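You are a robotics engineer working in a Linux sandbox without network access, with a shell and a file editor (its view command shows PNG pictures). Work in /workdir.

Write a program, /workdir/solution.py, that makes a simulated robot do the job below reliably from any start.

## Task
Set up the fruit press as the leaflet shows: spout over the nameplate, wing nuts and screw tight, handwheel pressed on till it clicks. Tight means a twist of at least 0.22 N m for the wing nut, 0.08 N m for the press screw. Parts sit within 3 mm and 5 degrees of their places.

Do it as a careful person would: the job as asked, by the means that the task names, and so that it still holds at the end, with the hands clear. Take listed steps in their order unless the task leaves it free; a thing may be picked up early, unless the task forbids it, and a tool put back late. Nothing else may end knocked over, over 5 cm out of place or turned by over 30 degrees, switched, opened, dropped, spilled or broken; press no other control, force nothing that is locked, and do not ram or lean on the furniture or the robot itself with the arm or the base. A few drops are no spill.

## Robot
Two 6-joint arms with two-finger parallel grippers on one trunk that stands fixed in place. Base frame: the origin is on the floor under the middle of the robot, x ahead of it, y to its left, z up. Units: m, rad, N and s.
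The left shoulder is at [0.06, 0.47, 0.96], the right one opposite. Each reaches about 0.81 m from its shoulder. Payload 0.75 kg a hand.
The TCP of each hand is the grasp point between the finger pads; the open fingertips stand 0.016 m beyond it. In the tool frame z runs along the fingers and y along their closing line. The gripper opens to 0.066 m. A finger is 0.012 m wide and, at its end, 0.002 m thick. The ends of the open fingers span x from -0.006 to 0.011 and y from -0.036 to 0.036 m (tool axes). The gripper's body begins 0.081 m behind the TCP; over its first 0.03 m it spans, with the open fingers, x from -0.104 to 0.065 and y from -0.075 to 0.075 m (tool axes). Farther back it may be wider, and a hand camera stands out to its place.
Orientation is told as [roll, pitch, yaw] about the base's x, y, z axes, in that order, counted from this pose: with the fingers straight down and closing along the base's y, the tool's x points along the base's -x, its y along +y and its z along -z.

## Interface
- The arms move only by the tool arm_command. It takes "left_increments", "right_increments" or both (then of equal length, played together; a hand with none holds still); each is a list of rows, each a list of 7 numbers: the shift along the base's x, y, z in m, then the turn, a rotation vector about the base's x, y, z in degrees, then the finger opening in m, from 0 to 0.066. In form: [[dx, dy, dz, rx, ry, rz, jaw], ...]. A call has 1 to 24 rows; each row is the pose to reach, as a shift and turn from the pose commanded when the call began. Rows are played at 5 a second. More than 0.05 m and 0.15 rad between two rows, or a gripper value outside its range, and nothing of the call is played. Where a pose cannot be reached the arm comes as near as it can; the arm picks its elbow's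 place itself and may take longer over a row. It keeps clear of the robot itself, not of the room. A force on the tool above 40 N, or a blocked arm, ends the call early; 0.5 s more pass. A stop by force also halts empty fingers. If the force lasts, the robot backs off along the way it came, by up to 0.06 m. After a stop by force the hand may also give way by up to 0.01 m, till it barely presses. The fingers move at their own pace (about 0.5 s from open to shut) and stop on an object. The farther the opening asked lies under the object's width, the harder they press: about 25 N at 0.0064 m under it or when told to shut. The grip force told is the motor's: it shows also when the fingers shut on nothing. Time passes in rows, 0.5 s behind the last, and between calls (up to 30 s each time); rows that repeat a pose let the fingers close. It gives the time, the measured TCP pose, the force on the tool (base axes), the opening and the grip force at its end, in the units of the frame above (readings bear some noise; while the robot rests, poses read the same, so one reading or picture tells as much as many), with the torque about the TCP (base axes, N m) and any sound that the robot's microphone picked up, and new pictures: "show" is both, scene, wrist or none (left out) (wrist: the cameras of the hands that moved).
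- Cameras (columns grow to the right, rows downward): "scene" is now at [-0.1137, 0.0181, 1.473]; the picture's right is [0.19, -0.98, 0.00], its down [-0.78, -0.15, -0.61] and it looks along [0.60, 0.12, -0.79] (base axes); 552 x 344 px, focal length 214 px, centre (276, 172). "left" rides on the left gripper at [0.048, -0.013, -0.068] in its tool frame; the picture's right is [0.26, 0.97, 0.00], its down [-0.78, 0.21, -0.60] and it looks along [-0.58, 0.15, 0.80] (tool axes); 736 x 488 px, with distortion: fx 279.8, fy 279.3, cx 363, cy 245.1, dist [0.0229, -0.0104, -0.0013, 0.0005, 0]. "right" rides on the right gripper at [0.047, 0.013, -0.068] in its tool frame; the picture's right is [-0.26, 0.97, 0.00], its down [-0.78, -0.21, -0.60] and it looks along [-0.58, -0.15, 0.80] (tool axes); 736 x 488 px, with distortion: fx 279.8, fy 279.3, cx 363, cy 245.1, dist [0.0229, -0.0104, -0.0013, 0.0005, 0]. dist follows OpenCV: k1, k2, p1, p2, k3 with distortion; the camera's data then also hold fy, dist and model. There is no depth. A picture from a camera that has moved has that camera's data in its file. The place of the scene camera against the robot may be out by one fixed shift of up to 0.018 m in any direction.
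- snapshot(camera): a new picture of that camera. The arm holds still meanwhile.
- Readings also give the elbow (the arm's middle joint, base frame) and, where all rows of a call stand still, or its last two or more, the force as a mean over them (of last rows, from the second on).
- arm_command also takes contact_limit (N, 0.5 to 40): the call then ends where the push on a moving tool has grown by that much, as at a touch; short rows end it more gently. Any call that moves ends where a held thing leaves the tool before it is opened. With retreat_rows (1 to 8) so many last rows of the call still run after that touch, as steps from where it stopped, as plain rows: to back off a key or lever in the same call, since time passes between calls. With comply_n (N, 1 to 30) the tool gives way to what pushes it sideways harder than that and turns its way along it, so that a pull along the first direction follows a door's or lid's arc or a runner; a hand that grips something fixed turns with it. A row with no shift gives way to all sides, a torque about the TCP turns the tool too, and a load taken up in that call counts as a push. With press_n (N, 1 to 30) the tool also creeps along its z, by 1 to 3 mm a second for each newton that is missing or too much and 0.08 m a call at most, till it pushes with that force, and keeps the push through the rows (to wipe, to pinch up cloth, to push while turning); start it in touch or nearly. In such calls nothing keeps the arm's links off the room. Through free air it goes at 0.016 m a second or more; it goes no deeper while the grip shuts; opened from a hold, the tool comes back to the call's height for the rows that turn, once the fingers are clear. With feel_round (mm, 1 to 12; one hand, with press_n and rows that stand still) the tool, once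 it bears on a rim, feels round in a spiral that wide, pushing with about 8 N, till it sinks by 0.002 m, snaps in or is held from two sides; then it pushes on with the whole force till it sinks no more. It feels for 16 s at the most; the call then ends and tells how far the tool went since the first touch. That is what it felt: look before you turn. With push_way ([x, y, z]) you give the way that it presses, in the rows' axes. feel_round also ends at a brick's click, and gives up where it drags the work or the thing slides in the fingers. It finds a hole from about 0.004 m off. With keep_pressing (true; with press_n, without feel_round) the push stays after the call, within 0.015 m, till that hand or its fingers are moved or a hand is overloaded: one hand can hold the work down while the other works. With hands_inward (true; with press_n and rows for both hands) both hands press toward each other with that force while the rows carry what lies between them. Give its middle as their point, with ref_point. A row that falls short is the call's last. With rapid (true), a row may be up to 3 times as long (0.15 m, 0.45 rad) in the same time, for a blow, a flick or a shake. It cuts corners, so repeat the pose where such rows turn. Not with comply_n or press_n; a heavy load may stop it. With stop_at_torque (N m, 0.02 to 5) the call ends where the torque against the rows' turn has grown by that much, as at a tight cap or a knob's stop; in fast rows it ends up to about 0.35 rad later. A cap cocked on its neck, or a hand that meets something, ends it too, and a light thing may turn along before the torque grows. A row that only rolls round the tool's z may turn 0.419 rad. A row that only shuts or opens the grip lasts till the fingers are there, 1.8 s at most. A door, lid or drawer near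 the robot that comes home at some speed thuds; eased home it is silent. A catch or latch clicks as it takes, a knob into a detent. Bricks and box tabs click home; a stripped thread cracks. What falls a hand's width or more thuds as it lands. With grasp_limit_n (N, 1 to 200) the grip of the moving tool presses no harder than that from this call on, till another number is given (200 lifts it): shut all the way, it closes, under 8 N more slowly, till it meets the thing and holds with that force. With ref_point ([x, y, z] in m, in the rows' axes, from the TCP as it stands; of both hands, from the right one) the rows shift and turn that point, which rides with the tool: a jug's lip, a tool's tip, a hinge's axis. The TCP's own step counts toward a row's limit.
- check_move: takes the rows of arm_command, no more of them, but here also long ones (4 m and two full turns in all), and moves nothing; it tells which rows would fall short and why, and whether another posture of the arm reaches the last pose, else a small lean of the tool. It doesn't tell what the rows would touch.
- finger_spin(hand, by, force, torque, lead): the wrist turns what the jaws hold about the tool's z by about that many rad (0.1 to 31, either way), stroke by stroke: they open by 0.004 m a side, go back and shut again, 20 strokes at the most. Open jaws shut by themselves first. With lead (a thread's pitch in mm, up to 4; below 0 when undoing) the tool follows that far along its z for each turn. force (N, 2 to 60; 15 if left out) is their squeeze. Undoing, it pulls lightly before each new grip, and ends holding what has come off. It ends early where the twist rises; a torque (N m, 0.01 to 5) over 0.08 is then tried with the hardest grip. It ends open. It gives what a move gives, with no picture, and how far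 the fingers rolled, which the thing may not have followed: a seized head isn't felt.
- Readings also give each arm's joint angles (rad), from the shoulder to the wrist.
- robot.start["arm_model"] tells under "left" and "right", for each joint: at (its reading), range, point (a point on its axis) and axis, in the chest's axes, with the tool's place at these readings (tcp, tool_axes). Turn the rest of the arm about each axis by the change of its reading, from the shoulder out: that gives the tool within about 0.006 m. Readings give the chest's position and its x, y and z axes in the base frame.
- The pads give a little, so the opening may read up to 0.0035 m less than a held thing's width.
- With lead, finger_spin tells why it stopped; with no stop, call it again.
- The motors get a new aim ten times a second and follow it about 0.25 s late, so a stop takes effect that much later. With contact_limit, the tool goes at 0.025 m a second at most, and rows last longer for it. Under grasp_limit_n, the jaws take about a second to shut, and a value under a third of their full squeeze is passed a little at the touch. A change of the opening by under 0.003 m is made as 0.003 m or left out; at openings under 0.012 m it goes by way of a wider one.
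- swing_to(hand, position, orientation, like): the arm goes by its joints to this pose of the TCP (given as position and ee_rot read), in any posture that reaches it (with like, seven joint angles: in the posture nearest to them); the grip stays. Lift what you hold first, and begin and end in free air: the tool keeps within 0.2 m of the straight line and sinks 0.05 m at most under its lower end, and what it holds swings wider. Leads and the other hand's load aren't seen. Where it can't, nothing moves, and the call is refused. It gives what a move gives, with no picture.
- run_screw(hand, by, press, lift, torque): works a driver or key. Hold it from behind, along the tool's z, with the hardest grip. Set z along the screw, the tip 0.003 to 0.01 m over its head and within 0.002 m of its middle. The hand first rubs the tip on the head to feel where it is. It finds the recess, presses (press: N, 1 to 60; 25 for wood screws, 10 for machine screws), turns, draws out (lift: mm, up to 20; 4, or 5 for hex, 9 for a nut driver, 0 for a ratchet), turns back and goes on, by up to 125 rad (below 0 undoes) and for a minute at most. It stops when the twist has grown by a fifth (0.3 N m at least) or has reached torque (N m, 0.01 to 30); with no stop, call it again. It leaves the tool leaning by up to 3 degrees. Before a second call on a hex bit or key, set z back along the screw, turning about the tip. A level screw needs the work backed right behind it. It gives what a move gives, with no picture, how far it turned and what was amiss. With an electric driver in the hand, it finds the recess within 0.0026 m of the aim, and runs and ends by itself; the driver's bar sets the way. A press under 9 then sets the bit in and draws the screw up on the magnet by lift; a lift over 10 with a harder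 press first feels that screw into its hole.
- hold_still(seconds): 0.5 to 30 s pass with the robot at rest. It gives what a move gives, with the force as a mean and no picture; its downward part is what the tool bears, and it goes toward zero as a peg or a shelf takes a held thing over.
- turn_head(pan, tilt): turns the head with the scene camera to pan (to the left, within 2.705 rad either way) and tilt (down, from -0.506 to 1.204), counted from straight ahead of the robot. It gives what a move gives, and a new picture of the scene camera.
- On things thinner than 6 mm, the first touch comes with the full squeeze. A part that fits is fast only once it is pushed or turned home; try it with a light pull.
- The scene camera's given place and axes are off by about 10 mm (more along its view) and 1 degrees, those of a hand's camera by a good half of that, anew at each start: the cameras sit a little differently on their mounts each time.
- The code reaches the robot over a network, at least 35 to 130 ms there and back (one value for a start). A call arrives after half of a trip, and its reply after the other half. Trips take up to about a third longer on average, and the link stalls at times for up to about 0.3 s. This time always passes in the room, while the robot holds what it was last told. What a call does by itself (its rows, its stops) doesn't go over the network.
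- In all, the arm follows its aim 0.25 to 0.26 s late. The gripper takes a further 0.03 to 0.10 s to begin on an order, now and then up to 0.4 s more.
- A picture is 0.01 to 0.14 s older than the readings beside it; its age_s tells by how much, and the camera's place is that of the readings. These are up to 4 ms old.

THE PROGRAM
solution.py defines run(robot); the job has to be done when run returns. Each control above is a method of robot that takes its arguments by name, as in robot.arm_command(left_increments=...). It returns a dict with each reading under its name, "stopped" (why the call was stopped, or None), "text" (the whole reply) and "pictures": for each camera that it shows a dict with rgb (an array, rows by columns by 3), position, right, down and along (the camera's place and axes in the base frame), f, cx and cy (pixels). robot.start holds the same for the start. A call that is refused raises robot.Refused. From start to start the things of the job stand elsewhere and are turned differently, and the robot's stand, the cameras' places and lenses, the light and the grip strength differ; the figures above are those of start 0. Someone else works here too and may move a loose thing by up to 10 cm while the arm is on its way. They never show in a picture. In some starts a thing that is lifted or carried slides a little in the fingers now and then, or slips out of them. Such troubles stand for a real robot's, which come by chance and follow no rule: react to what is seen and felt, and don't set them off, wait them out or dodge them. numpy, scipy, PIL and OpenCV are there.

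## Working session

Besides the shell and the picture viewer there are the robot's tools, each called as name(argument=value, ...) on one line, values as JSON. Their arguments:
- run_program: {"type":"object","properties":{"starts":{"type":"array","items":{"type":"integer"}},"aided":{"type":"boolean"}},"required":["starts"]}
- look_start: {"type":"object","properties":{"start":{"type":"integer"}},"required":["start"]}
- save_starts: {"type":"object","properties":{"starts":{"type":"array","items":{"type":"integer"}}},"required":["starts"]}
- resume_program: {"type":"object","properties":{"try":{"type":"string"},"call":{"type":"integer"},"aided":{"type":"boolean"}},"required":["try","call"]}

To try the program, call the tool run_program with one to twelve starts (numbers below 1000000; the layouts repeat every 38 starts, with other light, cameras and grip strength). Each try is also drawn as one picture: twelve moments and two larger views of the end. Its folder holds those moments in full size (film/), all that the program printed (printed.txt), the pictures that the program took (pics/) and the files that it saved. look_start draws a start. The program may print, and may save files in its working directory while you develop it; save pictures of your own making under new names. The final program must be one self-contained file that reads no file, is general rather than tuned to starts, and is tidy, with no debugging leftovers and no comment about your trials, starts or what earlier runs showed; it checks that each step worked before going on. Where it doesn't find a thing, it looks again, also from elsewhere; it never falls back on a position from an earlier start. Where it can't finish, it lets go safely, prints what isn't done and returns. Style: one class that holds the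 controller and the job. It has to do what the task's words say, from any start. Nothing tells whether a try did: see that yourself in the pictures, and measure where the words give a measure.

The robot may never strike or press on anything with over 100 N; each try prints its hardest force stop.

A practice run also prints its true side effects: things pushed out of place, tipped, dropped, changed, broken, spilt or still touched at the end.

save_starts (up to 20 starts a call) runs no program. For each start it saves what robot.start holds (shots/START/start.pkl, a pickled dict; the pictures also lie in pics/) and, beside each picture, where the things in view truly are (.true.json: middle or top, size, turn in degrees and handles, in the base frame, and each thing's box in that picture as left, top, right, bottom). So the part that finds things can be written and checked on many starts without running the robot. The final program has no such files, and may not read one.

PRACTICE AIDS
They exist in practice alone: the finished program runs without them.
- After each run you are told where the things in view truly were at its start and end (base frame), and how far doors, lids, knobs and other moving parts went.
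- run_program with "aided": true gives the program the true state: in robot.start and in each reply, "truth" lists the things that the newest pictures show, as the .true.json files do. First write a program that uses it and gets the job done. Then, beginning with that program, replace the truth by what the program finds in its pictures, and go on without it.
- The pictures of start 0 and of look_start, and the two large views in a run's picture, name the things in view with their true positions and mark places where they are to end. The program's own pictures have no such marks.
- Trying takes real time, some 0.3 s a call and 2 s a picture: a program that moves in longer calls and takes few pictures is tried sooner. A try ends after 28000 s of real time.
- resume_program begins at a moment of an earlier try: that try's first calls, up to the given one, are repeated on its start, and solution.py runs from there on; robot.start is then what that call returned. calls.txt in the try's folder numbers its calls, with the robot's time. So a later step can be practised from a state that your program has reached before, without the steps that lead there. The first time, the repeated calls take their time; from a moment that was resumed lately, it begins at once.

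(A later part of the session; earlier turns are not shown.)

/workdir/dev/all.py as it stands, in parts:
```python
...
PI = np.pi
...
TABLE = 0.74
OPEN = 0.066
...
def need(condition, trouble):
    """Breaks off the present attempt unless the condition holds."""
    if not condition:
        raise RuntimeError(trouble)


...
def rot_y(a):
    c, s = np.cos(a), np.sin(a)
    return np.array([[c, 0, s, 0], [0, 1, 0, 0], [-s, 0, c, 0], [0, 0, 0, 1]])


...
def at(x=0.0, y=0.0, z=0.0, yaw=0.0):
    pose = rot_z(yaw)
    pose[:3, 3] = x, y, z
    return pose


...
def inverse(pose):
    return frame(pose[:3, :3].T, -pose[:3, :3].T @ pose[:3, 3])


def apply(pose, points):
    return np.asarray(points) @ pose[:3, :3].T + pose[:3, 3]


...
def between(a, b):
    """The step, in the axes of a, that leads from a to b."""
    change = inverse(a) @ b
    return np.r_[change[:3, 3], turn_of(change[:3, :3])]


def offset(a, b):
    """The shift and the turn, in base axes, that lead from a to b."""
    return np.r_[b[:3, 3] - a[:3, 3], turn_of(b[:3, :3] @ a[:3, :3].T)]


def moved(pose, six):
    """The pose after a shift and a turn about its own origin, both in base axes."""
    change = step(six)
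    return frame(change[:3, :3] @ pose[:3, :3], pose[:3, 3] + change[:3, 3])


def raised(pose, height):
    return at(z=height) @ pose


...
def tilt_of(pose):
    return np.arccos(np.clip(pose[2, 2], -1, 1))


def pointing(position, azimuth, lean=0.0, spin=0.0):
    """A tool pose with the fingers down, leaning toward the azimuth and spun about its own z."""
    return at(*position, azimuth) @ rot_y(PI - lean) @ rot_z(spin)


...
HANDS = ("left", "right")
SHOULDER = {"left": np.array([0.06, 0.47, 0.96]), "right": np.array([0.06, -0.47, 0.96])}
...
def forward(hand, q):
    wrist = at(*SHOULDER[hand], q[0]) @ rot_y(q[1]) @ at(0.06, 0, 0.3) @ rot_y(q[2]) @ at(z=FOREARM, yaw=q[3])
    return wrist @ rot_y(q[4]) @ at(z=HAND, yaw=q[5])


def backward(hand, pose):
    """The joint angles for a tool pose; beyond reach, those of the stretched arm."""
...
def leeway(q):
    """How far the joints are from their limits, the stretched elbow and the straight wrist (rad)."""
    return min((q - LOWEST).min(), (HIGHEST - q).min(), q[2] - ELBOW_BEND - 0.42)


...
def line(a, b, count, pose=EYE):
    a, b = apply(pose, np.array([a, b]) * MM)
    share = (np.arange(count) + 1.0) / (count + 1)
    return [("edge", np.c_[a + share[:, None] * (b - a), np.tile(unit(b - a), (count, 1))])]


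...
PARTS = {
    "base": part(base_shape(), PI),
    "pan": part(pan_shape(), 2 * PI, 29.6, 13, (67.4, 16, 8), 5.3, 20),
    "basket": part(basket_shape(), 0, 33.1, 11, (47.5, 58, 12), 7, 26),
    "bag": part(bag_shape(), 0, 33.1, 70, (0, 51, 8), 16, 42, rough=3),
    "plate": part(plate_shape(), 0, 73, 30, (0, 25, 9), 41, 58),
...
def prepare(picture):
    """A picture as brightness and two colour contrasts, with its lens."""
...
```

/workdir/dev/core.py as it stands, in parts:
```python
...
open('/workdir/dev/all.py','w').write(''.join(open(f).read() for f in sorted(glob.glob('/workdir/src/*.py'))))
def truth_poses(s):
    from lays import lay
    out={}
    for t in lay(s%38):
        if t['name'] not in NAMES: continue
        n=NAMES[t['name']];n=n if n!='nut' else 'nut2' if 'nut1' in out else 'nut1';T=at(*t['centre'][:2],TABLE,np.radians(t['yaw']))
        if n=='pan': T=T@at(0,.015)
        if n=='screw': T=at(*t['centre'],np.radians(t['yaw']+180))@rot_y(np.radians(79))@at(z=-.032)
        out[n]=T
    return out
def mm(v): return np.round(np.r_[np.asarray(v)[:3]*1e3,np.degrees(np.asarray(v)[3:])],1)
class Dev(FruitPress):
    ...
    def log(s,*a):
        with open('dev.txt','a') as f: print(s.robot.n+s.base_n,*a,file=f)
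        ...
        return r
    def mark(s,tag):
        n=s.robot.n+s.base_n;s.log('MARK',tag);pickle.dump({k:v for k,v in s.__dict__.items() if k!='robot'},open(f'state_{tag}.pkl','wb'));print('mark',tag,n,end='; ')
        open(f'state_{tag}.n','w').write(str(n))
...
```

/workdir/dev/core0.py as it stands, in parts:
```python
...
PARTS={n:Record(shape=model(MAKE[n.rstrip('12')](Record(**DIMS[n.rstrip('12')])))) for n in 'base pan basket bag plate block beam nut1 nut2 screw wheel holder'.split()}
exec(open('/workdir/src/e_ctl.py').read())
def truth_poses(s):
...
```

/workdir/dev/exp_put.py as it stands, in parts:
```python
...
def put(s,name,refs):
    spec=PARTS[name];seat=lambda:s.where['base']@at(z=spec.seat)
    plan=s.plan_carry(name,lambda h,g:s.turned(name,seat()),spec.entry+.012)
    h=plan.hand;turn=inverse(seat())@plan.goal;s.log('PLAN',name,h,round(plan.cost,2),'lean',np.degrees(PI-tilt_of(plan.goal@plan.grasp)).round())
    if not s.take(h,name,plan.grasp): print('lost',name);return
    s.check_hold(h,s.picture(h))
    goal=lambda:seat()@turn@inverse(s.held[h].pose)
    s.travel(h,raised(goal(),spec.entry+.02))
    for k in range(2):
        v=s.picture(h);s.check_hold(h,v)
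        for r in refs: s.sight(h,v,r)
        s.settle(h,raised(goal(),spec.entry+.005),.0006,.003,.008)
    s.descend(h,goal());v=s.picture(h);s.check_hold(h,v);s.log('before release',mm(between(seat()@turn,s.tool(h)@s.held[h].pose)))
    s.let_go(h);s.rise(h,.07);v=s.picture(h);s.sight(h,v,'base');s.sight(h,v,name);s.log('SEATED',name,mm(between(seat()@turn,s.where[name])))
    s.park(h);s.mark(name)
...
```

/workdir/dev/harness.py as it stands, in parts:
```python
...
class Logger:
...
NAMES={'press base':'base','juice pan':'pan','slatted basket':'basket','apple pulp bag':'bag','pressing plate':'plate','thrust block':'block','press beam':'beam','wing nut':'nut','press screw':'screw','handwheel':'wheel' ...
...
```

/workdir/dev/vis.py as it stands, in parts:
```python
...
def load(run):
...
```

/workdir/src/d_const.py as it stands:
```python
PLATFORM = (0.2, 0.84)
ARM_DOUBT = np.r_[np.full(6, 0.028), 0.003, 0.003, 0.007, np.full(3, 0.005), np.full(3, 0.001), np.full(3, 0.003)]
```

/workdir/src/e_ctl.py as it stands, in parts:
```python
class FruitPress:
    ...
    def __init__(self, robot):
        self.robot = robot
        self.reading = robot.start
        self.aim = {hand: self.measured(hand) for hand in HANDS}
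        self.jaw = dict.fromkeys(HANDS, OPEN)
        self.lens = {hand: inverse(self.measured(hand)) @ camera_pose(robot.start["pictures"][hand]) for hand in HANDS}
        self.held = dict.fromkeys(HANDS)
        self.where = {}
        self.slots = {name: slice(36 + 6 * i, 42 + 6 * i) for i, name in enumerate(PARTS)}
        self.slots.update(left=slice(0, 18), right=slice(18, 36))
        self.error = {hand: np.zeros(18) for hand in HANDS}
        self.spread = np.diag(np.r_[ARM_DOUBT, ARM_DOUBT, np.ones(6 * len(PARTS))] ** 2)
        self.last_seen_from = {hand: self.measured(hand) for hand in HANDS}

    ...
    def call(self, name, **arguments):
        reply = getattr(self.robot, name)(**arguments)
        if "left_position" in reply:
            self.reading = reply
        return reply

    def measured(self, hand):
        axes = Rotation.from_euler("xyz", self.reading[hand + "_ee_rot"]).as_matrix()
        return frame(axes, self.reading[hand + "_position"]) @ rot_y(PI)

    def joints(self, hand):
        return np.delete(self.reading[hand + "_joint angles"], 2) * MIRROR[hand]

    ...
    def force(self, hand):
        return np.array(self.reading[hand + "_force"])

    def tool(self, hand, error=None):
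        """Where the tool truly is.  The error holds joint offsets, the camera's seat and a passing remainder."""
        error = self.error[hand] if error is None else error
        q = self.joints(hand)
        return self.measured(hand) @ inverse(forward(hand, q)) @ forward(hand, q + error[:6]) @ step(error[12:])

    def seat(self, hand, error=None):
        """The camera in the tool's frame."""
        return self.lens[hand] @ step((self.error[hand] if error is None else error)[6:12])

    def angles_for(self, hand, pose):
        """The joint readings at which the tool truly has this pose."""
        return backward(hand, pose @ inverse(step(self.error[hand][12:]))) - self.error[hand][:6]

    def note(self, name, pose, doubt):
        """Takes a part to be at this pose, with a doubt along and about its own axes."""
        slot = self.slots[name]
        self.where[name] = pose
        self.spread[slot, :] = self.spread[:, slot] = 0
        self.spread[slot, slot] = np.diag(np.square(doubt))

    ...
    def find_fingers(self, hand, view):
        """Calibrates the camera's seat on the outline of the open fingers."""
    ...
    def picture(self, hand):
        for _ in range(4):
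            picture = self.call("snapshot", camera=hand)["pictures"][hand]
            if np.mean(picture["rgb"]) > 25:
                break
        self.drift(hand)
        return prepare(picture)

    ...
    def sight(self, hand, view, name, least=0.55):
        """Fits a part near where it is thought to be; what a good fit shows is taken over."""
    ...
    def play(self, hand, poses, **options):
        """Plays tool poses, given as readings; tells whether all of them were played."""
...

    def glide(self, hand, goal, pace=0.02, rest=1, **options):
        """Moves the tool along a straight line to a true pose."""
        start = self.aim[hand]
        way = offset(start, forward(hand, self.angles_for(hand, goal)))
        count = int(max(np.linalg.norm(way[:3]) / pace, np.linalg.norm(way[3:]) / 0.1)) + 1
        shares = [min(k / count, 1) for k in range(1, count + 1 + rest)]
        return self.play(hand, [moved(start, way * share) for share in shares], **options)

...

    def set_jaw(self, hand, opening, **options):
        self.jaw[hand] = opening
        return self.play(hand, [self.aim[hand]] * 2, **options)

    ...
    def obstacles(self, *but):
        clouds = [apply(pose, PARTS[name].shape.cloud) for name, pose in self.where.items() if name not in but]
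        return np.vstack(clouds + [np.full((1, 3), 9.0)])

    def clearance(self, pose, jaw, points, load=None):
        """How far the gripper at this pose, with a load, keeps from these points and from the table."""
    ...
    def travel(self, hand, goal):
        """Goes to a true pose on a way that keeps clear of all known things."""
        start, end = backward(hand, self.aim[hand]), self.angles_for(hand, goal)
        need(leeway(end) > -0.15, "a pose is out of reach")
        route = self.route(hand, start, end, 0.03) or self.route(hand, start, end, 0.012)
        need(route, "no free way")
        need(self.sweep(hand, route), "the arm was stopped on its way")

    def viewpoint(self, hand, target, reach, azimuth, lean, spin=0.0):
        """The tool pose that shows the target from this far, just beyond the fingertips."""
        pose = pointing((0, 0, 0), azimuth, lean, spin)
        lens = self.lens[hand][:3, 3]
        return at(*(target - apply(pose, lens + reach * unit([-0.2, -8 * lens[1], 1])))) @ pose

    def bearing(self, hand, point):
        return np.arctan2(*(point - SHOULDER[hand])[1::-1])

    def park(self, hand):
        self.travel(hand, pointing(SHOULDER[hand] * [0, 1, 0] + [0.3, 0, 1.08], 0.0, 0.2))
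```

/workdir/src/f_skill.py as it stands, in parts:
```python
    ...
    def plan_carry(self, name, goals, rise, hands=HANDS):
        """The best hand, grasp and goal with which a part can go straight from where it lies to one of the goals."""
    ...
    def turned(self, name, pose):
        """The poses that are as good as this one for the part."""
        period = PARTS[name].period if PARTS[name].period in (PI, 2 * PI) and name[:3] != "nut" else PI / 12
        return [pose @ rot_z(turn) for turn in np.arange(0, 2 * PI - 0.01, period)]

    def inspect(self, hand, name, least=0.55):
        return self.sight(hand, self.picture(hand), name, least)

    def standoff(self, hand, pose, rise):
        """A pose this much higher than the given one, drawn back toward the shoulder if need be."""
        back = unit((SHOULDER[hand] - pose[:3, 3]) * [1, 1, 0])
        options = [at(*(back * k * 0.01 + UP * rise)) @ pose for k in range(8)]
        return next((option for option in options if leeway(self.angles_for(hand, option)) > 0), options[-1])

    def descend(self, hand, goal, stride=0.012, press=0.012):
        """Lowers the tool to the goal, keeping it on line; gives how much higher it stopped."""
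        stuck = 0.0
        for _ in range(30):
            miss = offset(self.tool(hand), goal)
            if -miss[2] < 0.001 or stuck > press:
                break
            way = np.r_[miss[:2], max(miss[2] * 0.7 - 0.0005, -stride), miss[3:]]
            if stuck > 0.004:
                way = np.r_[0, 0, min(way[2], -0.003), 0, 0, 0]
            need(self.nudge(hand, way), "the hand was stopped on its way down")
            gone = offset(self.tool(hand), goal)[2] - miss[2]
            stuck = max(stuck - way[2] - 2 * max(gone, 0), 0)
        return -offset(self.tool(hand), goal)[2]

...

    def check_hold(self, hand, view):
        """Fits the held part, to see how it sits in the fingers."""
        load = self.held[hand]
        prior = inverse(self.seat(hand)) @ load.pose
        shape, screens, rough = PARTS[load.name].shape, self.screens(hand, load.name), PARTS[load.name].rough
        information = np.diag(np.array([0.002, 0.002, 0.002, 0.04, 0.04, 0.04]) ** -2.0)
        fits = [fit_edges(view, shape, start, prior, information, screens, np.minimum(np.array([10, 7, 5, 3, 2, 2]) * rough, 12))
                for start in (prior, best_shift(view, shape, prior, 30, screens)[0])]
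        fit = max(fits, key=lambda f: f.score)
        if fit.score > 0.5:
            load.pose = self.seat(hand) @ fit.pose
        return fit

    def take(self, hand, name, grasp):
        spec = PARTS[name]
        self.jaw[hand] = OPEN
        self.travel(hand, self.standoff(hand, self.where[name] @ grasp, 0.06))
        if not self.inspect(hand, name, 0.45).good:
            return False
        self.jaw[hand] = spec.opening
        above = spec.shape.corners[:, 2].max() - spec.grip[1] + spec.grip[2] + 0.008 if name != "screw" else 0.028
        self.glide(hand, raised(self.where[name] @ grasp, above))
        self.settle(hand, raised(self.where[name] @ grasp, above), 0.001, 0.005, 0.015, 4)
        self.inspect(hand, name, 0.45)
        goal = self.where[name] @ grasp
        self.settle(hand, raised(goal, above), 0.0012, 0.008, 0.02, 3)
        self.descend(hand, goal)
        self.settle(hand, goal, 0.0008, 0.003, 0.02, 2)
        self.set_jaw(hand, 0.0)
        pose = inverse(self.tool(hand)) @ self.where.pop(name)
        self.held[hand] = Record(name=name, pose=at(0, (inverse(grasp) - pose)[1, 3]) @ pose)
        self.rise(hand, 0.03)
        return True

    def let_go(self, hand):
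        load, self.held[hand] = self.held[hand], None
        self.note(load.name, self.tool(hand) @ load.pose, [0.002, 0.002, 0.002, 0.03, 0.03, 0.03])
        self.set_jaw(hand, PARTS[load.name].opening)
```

```bash
cd /workdir; cat runs/013*/dev.txt | cut -c1-300; python - <<'E'
import sys; sys.path.insert(0,'/workdir/dev')
from core import *
for d in sorted(glob.glob('/workdir/runs/01[345]*')):
    rec=pickle.load(open(d+'/rec.pkl','rb'))
    for h in HANDS:
      for z in(.99,.9):
        R=[r for r in rec if r[0]==h and r[1]==z];dq=np.degrees([r[4]-r[2] for r in R]);e=np.degrees([r[3]-r[4] for r in R])
        print(d[-7:],h[0],z,' | '.join(f'{e[dq[:,j]>.3,j].mean():5.2f}±{e[dq[:,j]>.3,j].std():.2f} {e[dq[:,j]<-.3,j].mean():5.2f}±{e[dq[:,j]<-.3,j].std():.2f}' for j in range(6)))
E
```

```text
1 1.8 [ 0.4 -0.7 -3.3 -0.1  1.   0.1] []
2 3.8 [ 0.2  1.  -2.7 -0.1  1.  -0. ] []
1 2.0 [ 0.8  0.2 -3.8 -0.   1.   0.2] []
2 3.6 [ 0.8 -0.3 -3.1  0.   1.  -0.1] []
1 1.3 [ 0.7 -0.1 -3.7  0.1  1.1 -0.3] []
2 2.6 [ 1.1 -0.5 -3.2  0.1  0.9  0. ] []
start16 l 0.99  0.12±0.07 -0.11±0.08 | -0.35±0.19 -1.92±0.13 | -0.01±0.28 -0.93±0.32 |  0.11±0.16 -0.18±0.11 |  0.17±0.26 -0.23±0.29 |  0.16±0.16 -0.10±0.18
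start16 l 0.9  0.09±0.09 -0.14±0.09 | -0.18±0.09 -1.24±0.08 |  0.03±0.11 -0.71±0.15 |  0.08±0.15 -0.14±0.15 |  0.16±0.13 -0.26±0.11 | -0.01±0.21 -0.19±0.21
start16 r 0.99  0.10±0.08 -0.06±0.08 | -0.31±0.18 -1.84±0.09 | -0.12±0.17 -0.95±0.28 |  0.11±0.06 -0.12±0.16 |  0.19±0.26 -0.28±0.18 |  0.11±0.17 -0.09±0.14
start16 r 0.9  0.20±0.10 -0.15±0.13 | -0.10±0.10 -1.20±0.11 |  0.05±0.10 -0.82±0.11 |  0.19±0.15 -0.18±0.16 |  0.15±0.17 -0.34±0.16 |  0.19±0.22 -0.19±0.15
start25 l 0.99  0.16±0.07  0.05±0.13 | -0.32±0.19 -1.95±0.17 | -0.04±0.33 -0.87±0.24 |  0.08±0.13 -0.24±0.08 |  0.25±0.18 -0.33±0.27 |  0.32±0.13 -0.07±0.19
start25 l 0.9  0.02±0.14 -0.24±0.11 | -0.10±0.16 -1.30±0.09 | -0.01±0.19 -0.70±0.18 |  0.16±0.14 -0.15±0.12 |  0.18±0.19 -0.13±0.19 | -0.07±0.24 -0.25±0.14
start25 r 0.99  0.14±0.06 -0.02±0.11 | -0.26±0.16 -2.09±0.15 |  0.02±0.49 -1.01±0.29 |  0.13±0.12 -0.12±0.12 |  0.33±0.15 -0.21±0.36 |  0.14±0.09 -0.14±0.21
start25 r 0.9  0.21±0.20  0.01±0.15 | -0.12±0.07 -1.23±0.12 | -0.02±0.13 -0.96±0.09 |  0.08±0.11 -0.09±0.16 |  0.17±0.17 -0.27±0.18 |  0.19±0.33 -0.04±0.22
_start3 l 0.99  0.19±0.13  0.00±0.11 | -0.24±0.27 -1.92±0.18 | -0.09±0.37 -1.09±0.43 |  0.10±0.12 -0.19±0.15 |  0.23±0.34 -0.14±0.32 |  0.21±0.20 -0.22±0.17
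_start3 l 0.9  0.15±0.09 -0.11±0.10 | -0.02±0.16 -1.44±0.27 | -0.04±0.33 -0.73±0.27 |  0.14±0.23 -0.11±0.12 |  0.17±0.21 -0.09±0.25 |  0.25±0.23 -0.10±0.26
_start3 r 0.99  0.14±0.14 -0.09±0.10 | -0.28±0.21 -2.24±0.25 |  0.23±0.56 -0.99±0.57 |  0.16±0.15 -0.20±0.15 |  0.18±0.33 -0.37±0.35 |  0.22±0.12 -0.17±0.23
_start3 r 0.9  0.16±0.22 -0.01±0.13 | -0.12±0.27 -1.32±0.22 | -0.01±0.20 -0.88±0.32 |  0.14±0.18 -0.19±0.17 |  0.16±0.26 -0.22±0.25 |  0.22±0.24 -0.04±0.24
```

```bash
cd /workdir; python - <<'E'
s=open('src/e_ctl.py').read()
a=s.index("    def glide(");b=s.index("    def set_jaw")
s=s[:a]+'''    def command_for(self, hand, goal, coming_from):
        """The command under which the joints, which stick and sag, come to rest at these angles."""
        lag, change = backward(hand, self.aim[hand]) - backward(hand, self.measured(hand)), goal - coming_from
        span = np.hypot(*(forward(hand, goal)[:3, 3] - SHOULDER[hand])[:2])
        ahead, behind = np.radians([[0.1, -0.8 * span, -0.1, 0.1, 0.15, 0.1], [-0.1, -3.6 * span, -0.75, -0.1, -0.2, -0.1]])
        middle, afresh = (ahead + behind) / 2, np.abs(change).max() > 0.25
        lag = np.where((change > 0.002) & ((lag < middle) | afresh), ahead, lag)
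        lag = np.where((change < -0.002) & ((lag > middle) | afresh), behind, lag)
        return goal + lag

    def sweep(self, hand, postures):
        """Moves joint by joint through these postures."""
        postures = [backward(hand, self.aim[hand])] + postures
        postures[-1] = self.command_for(hand, postures[-1], postures[-2])
        poses = [self.aim[hand]]
        for a, b in zip(postures, postures[1:]):
            for share in np.linspace(0, 1, int(np.abs(b - a).max() / 0.01) + 2):
                pose = forward(hand, a + (b - a) * share)
                way = offset(poses[-1], pose)
                if np.linalg.norm(way[:3]) > 0.03 or np.linalg.norm(way[3:]) > 0.11 or share == 1:
                    poses.append(pose)
        return self.play(hand, poses[1:] + poses[-1:] * 2)

    def push(self, hand, way, pace=0.015, **options):
        """Shifts and turns the command along a straight line."""
        count = int(max(np.linalg.norm(way[:3]) / pace, np.linalg.norm(way[3:]) / 0.1)) + 1
        poses = [moved(self.aim[hand], way * min(k / count, 1)) for k in range(1, count + 2)]
        return self.play(hand, poses, **options)

    def nudge(self, hand, way, pace=0.015):
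        """Shifts and turns the tool itself, allowing for the friction in the joints."""
        now = self.measured(hand)
        goal = self.command_for(hand, backward(hand, moved(now, way)), backward(hand, now))
        need(self.push(hand, offset(self.aim[hand], forward(hand, goal)), pace), "the hand was stopped")

    def settle(self, hand, goal, level=0.0005, height=0.003, turn=0.012, tries=5):
        """Corrects the command till the tool rests at the goal."""
        for _ in range(tries):
            miss = offset(self.tool(hand), goal)
            if np.hypot(*miss[:2]) < level and abs(miss[2]) < height and np.linalg.norm(miss[3:]) < turn:
                return True
            need(np.linalg.norm(miss[:3]) < 0.12, "the hand is far from its place")
            self.nudge(hand, miss * [1, 1, abs(miss[2]) > height / 2, 1, 1, 1])
        return False

    def swing(self, hand, pose):
        """A move by the robot's own planner, after which the command is known exactly."""
        angles = Rotation.from_matrix((pose @ rot_y(PI))[:3, :3]).as_euler("xyz")
        self.call("swing_to", hand=hand, position=list(map(float, pose[:3, 3])), orientation=list(map(float, angles)))
        self.aim[hand] = pose

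'''+s[b:]
s=s.replace('''        self.travel(hand, pointing(SHOULDER[hand] * [0, 1, 0] + [0.3, 0, 1.08], 0.0, 0.2))''','''        self.travel(hand, PARKED[hand])''')
open('src/e_ctl.py','w').write(s)
s=open('src/d_const.py').read()
s='PARKED = {hand: pointing((0.3, SHOULDER[hand][1], 1.08), 0.0, 0.2) for hand in HANDS}\n'+s
open('src/d_const.py','w').write(s)
s=open('src/f_skill.py').read()
a=s.index("    def descend(");b=s.index("    def check_hold")
s=s[:a]+'''    def descend(self, hand, goal, stride=0.015, press=6.0):
        """Lowers the tool to the goal, or till it bears on something; gives how much higher it stopped."""
        for _ in range(30):
            miss = offset(self.tool(hand), goal)
            if -miss[2] < 0.0008 or self.force(hand)[2] > press:
                break
            self.nudge(hand, np.r_[miss[:2], np.clip(miss[2] * 0.8, -stride, -0.0015), miss[3:]])
        return -offset(self.tool(hand), goal)[2]

    def rise(self, hand, height):
        """Lifts the tool, straight up at first."""
        goal = self.standoff(hand, self.tool(hand), height)
        if height > 0.035:
            self.nudge(hand, np.r_[0, 0, 0.025, 0, 0, 0])
        self.nudge(hand, offset(self.tool(hand), goal))

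'''+s[b:]
a=s.index("        self.glide(hand, raised(");b=s.index("        self.set_jaw(hand, 0.0)")
s=s[:a]+'''        self.nudge(hand, offset(self.tool(hand), raised(self.where[name] @ grasp, above + 0.008)))
        self.inspect(hand, name, 0.45)
        goal = self.where[name] @ grasp
        self.settle(hand, raised(goal, above), 0.0015, 0.005, 0.02, 3)
        self.descend(hand, goal)
        self.settle(hand, goal, 0.001, 0.003, 0.02, 2)
'''+s[b:]
open('src/f_skill.py','w').write(s)
s=open('dev/core.py').read()
s=s.replace("    def mark(s,tag):",'''    def inspect(s,hand,name,least=.55):
        f=super().inspect(hand,name,least)
        if not f.good and s.cheat:
            r=s.call('snapshot',camera='scene')
            for t in r.get('truth',[]):
                if NAMES.get(t['name'])==name.rstrip('12') and .01<np.linalg.norm(np.array(t['centre'][:2])-apply(s.where[name],[0,-.015*(name=='pan'),.032*(name=='screw')])[:2])<.115:
                    s.note(name,pose_of(t),[.004,.004,.0003,.002,.002,.03]);s.log('CHEAT',name)
        return f
    cheat=True
    def mark(s,tag):''')
s=s.replace('''def truth_poses(s):''','''def pose_of(t):
    T=at(*t['centre'][:2],TABLE,np.radians(t['yaw']))
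    if t['name']=='juice pan': T=T@at(0,.015)
    if t['name']=='press screw': T=at(*t['centre'],np.radians(t['yaw']+180))@rot_y(np.radians(79))@at(z=-.032)
    return T
def truth_poses(s):''')
open('dev/core.py','w').write(s)
E
cat > dev/exp.py <<'E'
from core import *
def calibrate(s):
    for h in HANDS:
        tg=apply(s.where['base'],[0,0,.07]);b=s.bearing(h,tg);k=0
        for daz,lean,spin,far in((0,.5,0,.33),(0,0.15,0,.24),(.9,.55,0,.26),(-.9,.55,0,.26),(0,.25,-1.6,.26),(0,.3,1.5,.26),(0,.7,0,.3)):
            P=s.viewpoint(h,tg,far,b+daz,lean,spin)
            if leeway(s.angles_for(h,P))<0 or s.clearance(P,OPEN,s.obstacles())<.02: continue
            s.travel(h,P);v=s.picture(h);s.sight(h,v,'base');k+=1
            if k>=4: break
        s.park(h)
def fetch(s,name,goals,rise,hands=HANDS):
    for k in range(3):
        plan=s.plan_carry(name,goals,rise,hands);s.log('PLAN',name,plan.hand,round(plan.cost,2),'lean',np.degrees(PI-tilt_of(plan.goal@plan.grasp)).round())
        if s.take(plan.hand,name,plan.grasp): return plan
def hover(s,name,refs,seat):
    spec=PARTS[name];plan=fetch(s,name,lambda h,g:s.turned(name,seat()),spec.entry+.012)
    h=plan.hand;turn=inverse(seat())@plan.goal
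    s.check_hold(h,s.picture(h))
    goal=lambda:seat()@turn@inverse(s.held[h].pose)
    s.travel(h,s.standoff(h,goal(),spec.entry+.03))
    for k in(.014,.004):
        v=s.picture(h);s.check_hold(h,v)
        for r in refs: s.sight(h,v,r)
        s.descend(h,raised(goal(),spec.entry+k));
    s.settle(h,raised(goal(),spec.entry+.004),.0006,.004,.01)
    return h,turn
def put(s,name,refs):
    spec=PARTS[name];seat=lambda:s.where['base']@at(z=spec.seat)
    h,turn=hover(s,name,refs,seat);goal=lambda:seat()@turn@inverse(s.held[h].pose)
    s.descend(h,raised(goal(),-.002),.007);v=s.picture(h);s.check_hold(h,v);s.log('before release',mm(between(seat()@turn,s.tool(h)@s.held[h].pose)))
    s.let_go(h);s.rise(h,.07);v=s.picture(h);s.sight(h,v,'base');s.sight(h,v,name);s.log('SEATED',name,mm(between(seat()@turn,s.where[name])))
    s.park(h);s.mark(name)
def begin(robot,S):
    s=Dev(Logger(robot))
    for n,p in truth_poses(S).items(): s.note(n,p,[.001,.001,.0002,.001,.001,.01] if n=='base' else [.004,.004,.0003,.002,.002,.03])
    for h in HANDS: s.find_fingers(h,prepare(robot.start['pictures'][h]))
    for h in HANDS: s.swing(h,PARKED[h])
    calibrate(s);s.mark('cal');return s
E
cat > solution.py <<'E'
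import sys; sys.path.insert(0,'/workdir/dev')
from exp import *
def run(robot):
    s=begin(robot,18);PARTS['plate'].seat=.076;PARTS['block'].seat=.112
    put(s,'pan',['base']);put(s,'basket',['base','pan']);put(s,'bag',['base','basket']);put(s,'plate',['base','basket']);put(s,'block',['base','plate']);put(s,'beam',['base'])
E
```

```text
(no output)
```

run_program(starts=[18], aided=true)

```text
start 18: the program crashed; ended at 160 s after 96 calls; force stops 0; side effects: none; picture: runs/014_start18/film.png
truly, at the start (base frame, m): press base middle [0.426, -0.032, 0.833], turned -95.0 degrees; juice pan middle [0.551, 0.318, 0.752], turned 83.0 degrees; slatted basket middle [0.321, -0.402, 0.775], turned 116.0 degrees; apple pulp bag middle [0.491, -0.27, 0.77], turned -98.0 degrees; pressing plate middle [0.364, 0.401, 0.763], turned -83.0 degrees; thrust block middle [0.279, 0.267, 0.753], turned 10.0 degrees; press beam middle [0.28, -0.022, 0.752], turned -94.0 degrees; wing nut middle [0.431, 0.173, 0.75], turned -161.0 degrees; wing nut middle [0.335, 0.144, 0.75], turned -70.0 degrees; press screw middle [0.549, -0.436, 0.751], turned 102.0 degrees; handwheel middle [0.313, -0.225, 0.75], turned -46.0 degrees; screw holder middle [0.396, -0.275, 0.765], turned -90.0 degrees; fruit press leaflet middle [0.707, -0.029, 0.873], turned -91.0 degrees
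truly, at the end (base frame, m): press base middle [0.426, -0.032, 0.833], turned -95.0 degrees; juice pan middle [0.412, -0.032, 0.782], turned -95.0 degrees; slatted basket middle [0.426, -0.032, 0.809], turned -155.0 degrees; apple pulp bag middle [0.5, -0.267, 0.77], turned -98.0 degrees; pressing plate middle [0.364, 0.401, 0.763], turned -83.0 degrees; thrust block middle [0.279, 0.267, 0.753], turned 10.0 degrees; press beam middle [0.28, -0.022, 0.752], turned -94.0 degrees; wing nut middle [0.335, 0.144, 0.75], turned -70.0 degrees; press screw middle [0.549, -0.436, 0.751], turned 102.0 degrees; handwheel middle [0.313, -0.225, 0.75], turned -46.0 degrees; screw holder middle [0.396, -0.275, 0.765], turned -90.0 degrees; fruit press leaflet middle [0.707, -0.029, 0.873], turned -91.0 degrees; juice pitcher middle [0.802, -0.422, 0.815], turned -70.0 degrees
mark cal 21; mark pan 54; mark basket 83; Traceback (most recent call last):
  File "<frozen runpy>", line 203, in _run_module_as_main
  File "<frozen runpy>", line 88, in _run_code
  File "solution.py", line 5, in run
    put(s,'pan',['base']);put(s,'basket',['base','pan']);put(s,'bag',['base','basket']);put(s,'plate',['base','basket']);put(s,'block',['base','plate']);put(s,'beam',['base'])
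                                                         ~~~^^^^^^^^^^^^^^^^^^^^^^^^^^^
  File "/workdir/dev/exp.py", line 29, in put
    h,turn=hover(s,name,refs,seat);goal=lambda:seat()@turn@inverse(s.held[h].pose)
           ~~~~~^^^^^^^^^^^^^^^^^^
  File "/workdir/dev/exp.py", line 20, in hover
    s.travel(h,s.standoff(h,goal(),spec.entry+.03))
    ~~~~~~~~^^^^^^^^^^^^^^^^^^^^^^^^^^^^^^^^^^^^^^^
  File "/workdir/dev/all.py", line 806, in travel
    need(self.sweep(hand, route), "the arm was stopped on its way")
    ~~~~^^^^^^^^^^^^^^^^^^^^^^^^^^^^^^^^^^^^^^^^^^^^^^^^^^^^^^^^^^^
  File "/workdir/dev/all.py", line 27, in need
    raise RuntimeError(trouble)
RuntimeError: the arm was stopped on its way
```

```bash
cd /workdir; grep -v -e 'sight.*True' runs/014*/dev.txt | cut -c1-200
```

```text
21 MARK cal
21 PLAN pan left 0.85 lean 0.0
26 settle True 1 [ 3.2 -0.3  7.2 -0.2 -0.7 -0.1] -> [ 0.1  0.7 -2.6 -0.   0.1 -0. ]
29 descend 3 [-2.   0.1 -1.   0.1  0.2  0. ] [ 1.8 -1.2 -0.1]
31 settle False 2 [-2.   0.1 -1.   0.1  0.2  0. ] -> [-0.  -0.9 -0.9  0.1  0.1  0. ]
34 hold pan 0.75 82 [ 0.4 -0.2  0.2 -1.7 -1.3  1. ] w 0.0037
37 hold pan 0.73 82 [-0.4 -0.6  0.7 -0.9  0.4 -1.3] w 0.0037
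37 sight left base 0.84 19 0.7 False [0. 0. 0.]
38 descend 1 [-0.5  2.  -0.   0.3  0.4  0.2] [ 1.1 -0.3 -0.9]
39 hold pan 0.71 82 [-0.1 -0.1  0.2 -0.   0.1 -0.1] w 0.0037
39 sight left base 0.83 18 0.6 False [0. 0. 0.]
40 descend 1 [-0.9  0.  -0.5  0.2 -0.  -0.2] [ 1.9 -0.9 -0.4]
45 settle False 5 [-0.9  0.  -0.5  0.2 -0.  -0.2] -> [ 1.2 -0.9 -1.  -0.4 -0.1  0.1]
48 descend 3 [ 0.7 -0.   5.2 -0.1 -0.1 -0.1] [-2.4  4.2 14.7]
49 hold pan 0.74 84 [ 0.8  0.6 -1.7  0.  -1.   0.1] w 0.0037
49 before release [ 0.9  1.2  1.6  0.1 -1.1 -0. ]
53 SEATED pan [ 0.2  0.7 -0.5  0.2 -0.5 -0.1]
54 MARK pan
54 PLAN basket right 0.12 lean 0.0
59 settle True 1 [ 0.1  0.4  7.4 -0.   0.1  0.2] -> [ 0.5  1.1  0.7  0.3 -0.4  0.1]
62 descend 3 [ 1.2  0.3  0.4  0.1 -0.3  0.1] [ 0.2 -0.2  1.8]
63 settle True 1 [ 1.2  0.3  0.4  0.1 -0.3  0.1] -> [ 0.8  0.2  0.2  0.  -0.1  0.1]
66 hold basket 0.82 92 [-0.1 -0.7 -0.3 -0.5  0.1 -0. ] w 0.0063
68 hold basket 0.73 92 [-0.  -0.  -0.2  0.1 -0.1 -0. ] w 0.0063
70 descend 2 [-0.  -0.5 -0.1 -0.1  0.1  0.1] [0.3 1.1 0.1]
71 hold basket 0.75 92 [ 0.   0.1 -0.   0.  -0.   0. ] w 0.0063
73 descend 2 [ 0.5  0.4  0.5  0.2 -0.2 -0.2] [1.5 1.6 0. ]
74 settle True 1 [ 0.5  0.4  0.5  0.2 -0.2 -0.2] -> [ 0.2  0.1  0.1  0.2 -0.1 -0.3]
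77 descend 3 [-0.1  0.5  1.4  0.1 -0.1  0.1] [1.5 2.4 9.2]
78 hold basket 0.68 84 [0.  0.4 0.1 0.3 0.1 0. ] w 0.0063
78 before release [-0.1 -0.2 -0.4  0.3  0.2  0.1]
82 SEATED basket [-0.1 -0.   0.2  0.2  0.3  0.1]
83 MARK basket
83 PLAN bag right 0.71 lean 6.0
88 settle True 1 [ 0.1  0.5  6.8  0.  -0.2  0.1] -> [ 0.9  0.2 -0.2 -0.1 -0.1 -0. ]
92 descend 4 [ 0.3 -0.9 -0.6  0.  -0.1  0. ] [0.6 0.8 3. ]
92 settle True 0 [ 0.3 -0.9 -0.6  0.  -0.1  0. ] -> [ 0.3 -0.9 -0.6  0.  -0.1  0. ]
95 hold bag 0.99 67 [-0.1  1.   0.3  1.9  0.1  0. ] w 0.017
96 STOP arm_command stopped in row 6 (right hand): the held thing left the tool; the commanded pose is now the measured one ['heard: thud', 'stopped in row 6 (right hand): the held thing left the tool
```

```bash
cd /workdir; ls; ls runs; wc -l src/* dev/*.py; cat solution.py
```

```text
dev
pics
runs
shots
solution.py
src
start0
002_start1
004_start0
005_start8
006_start8
007_start18
008_start19
009_start2
010_start2
011_start18
012_start18
013_start16
013_start25
013_start3
014_start18
   259 src/a_geom.py
    26 src/b_grip.py
   115 src/b_parts.py
   119 src/c_cam.py
     5 src/d_const.py
   295 src/e_ctl.py
   121 src/f_skill.py
   940 dev/all.py
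    73 dev/core.py
    17 dev/core0.py
    11 dev/crop.py
    38 dev/exp.py
    31 dev/exp_put.py
    48 dev/fitdims.py
    49 dev/harness.py
    18 dev/lays.py
    93 dev/lib.py
    16 dev/mos.py
    59 dev/parts0.py
    23 dev/plotlay.py
    23 dev/shapes0.py
    15 dev/t1.py
    22 dev/t2.py
    30 dev/t3.py
    32 dev/t4.py
    10 dev/t5.py
    11 dev/t6.py
     7 dev/t7.py
    11 dev/tab.py
   152 dev/vis.py
  2669 total
import sys; sys.path.insert(0,'/workdir/dev')
from exp import *
def run(robot):
    s=begin(robot,18);PARTS['plate'].seat=.076;PARTS['block'].seat=.112
    put(s,'pan',['base']);put(s,'basket',['base','pan']);put(s,'bag',['base','basket']);put(s,'plate',['base','basket']);put(s,'block',['base','plate']);put(s,'beam',['base'])
```

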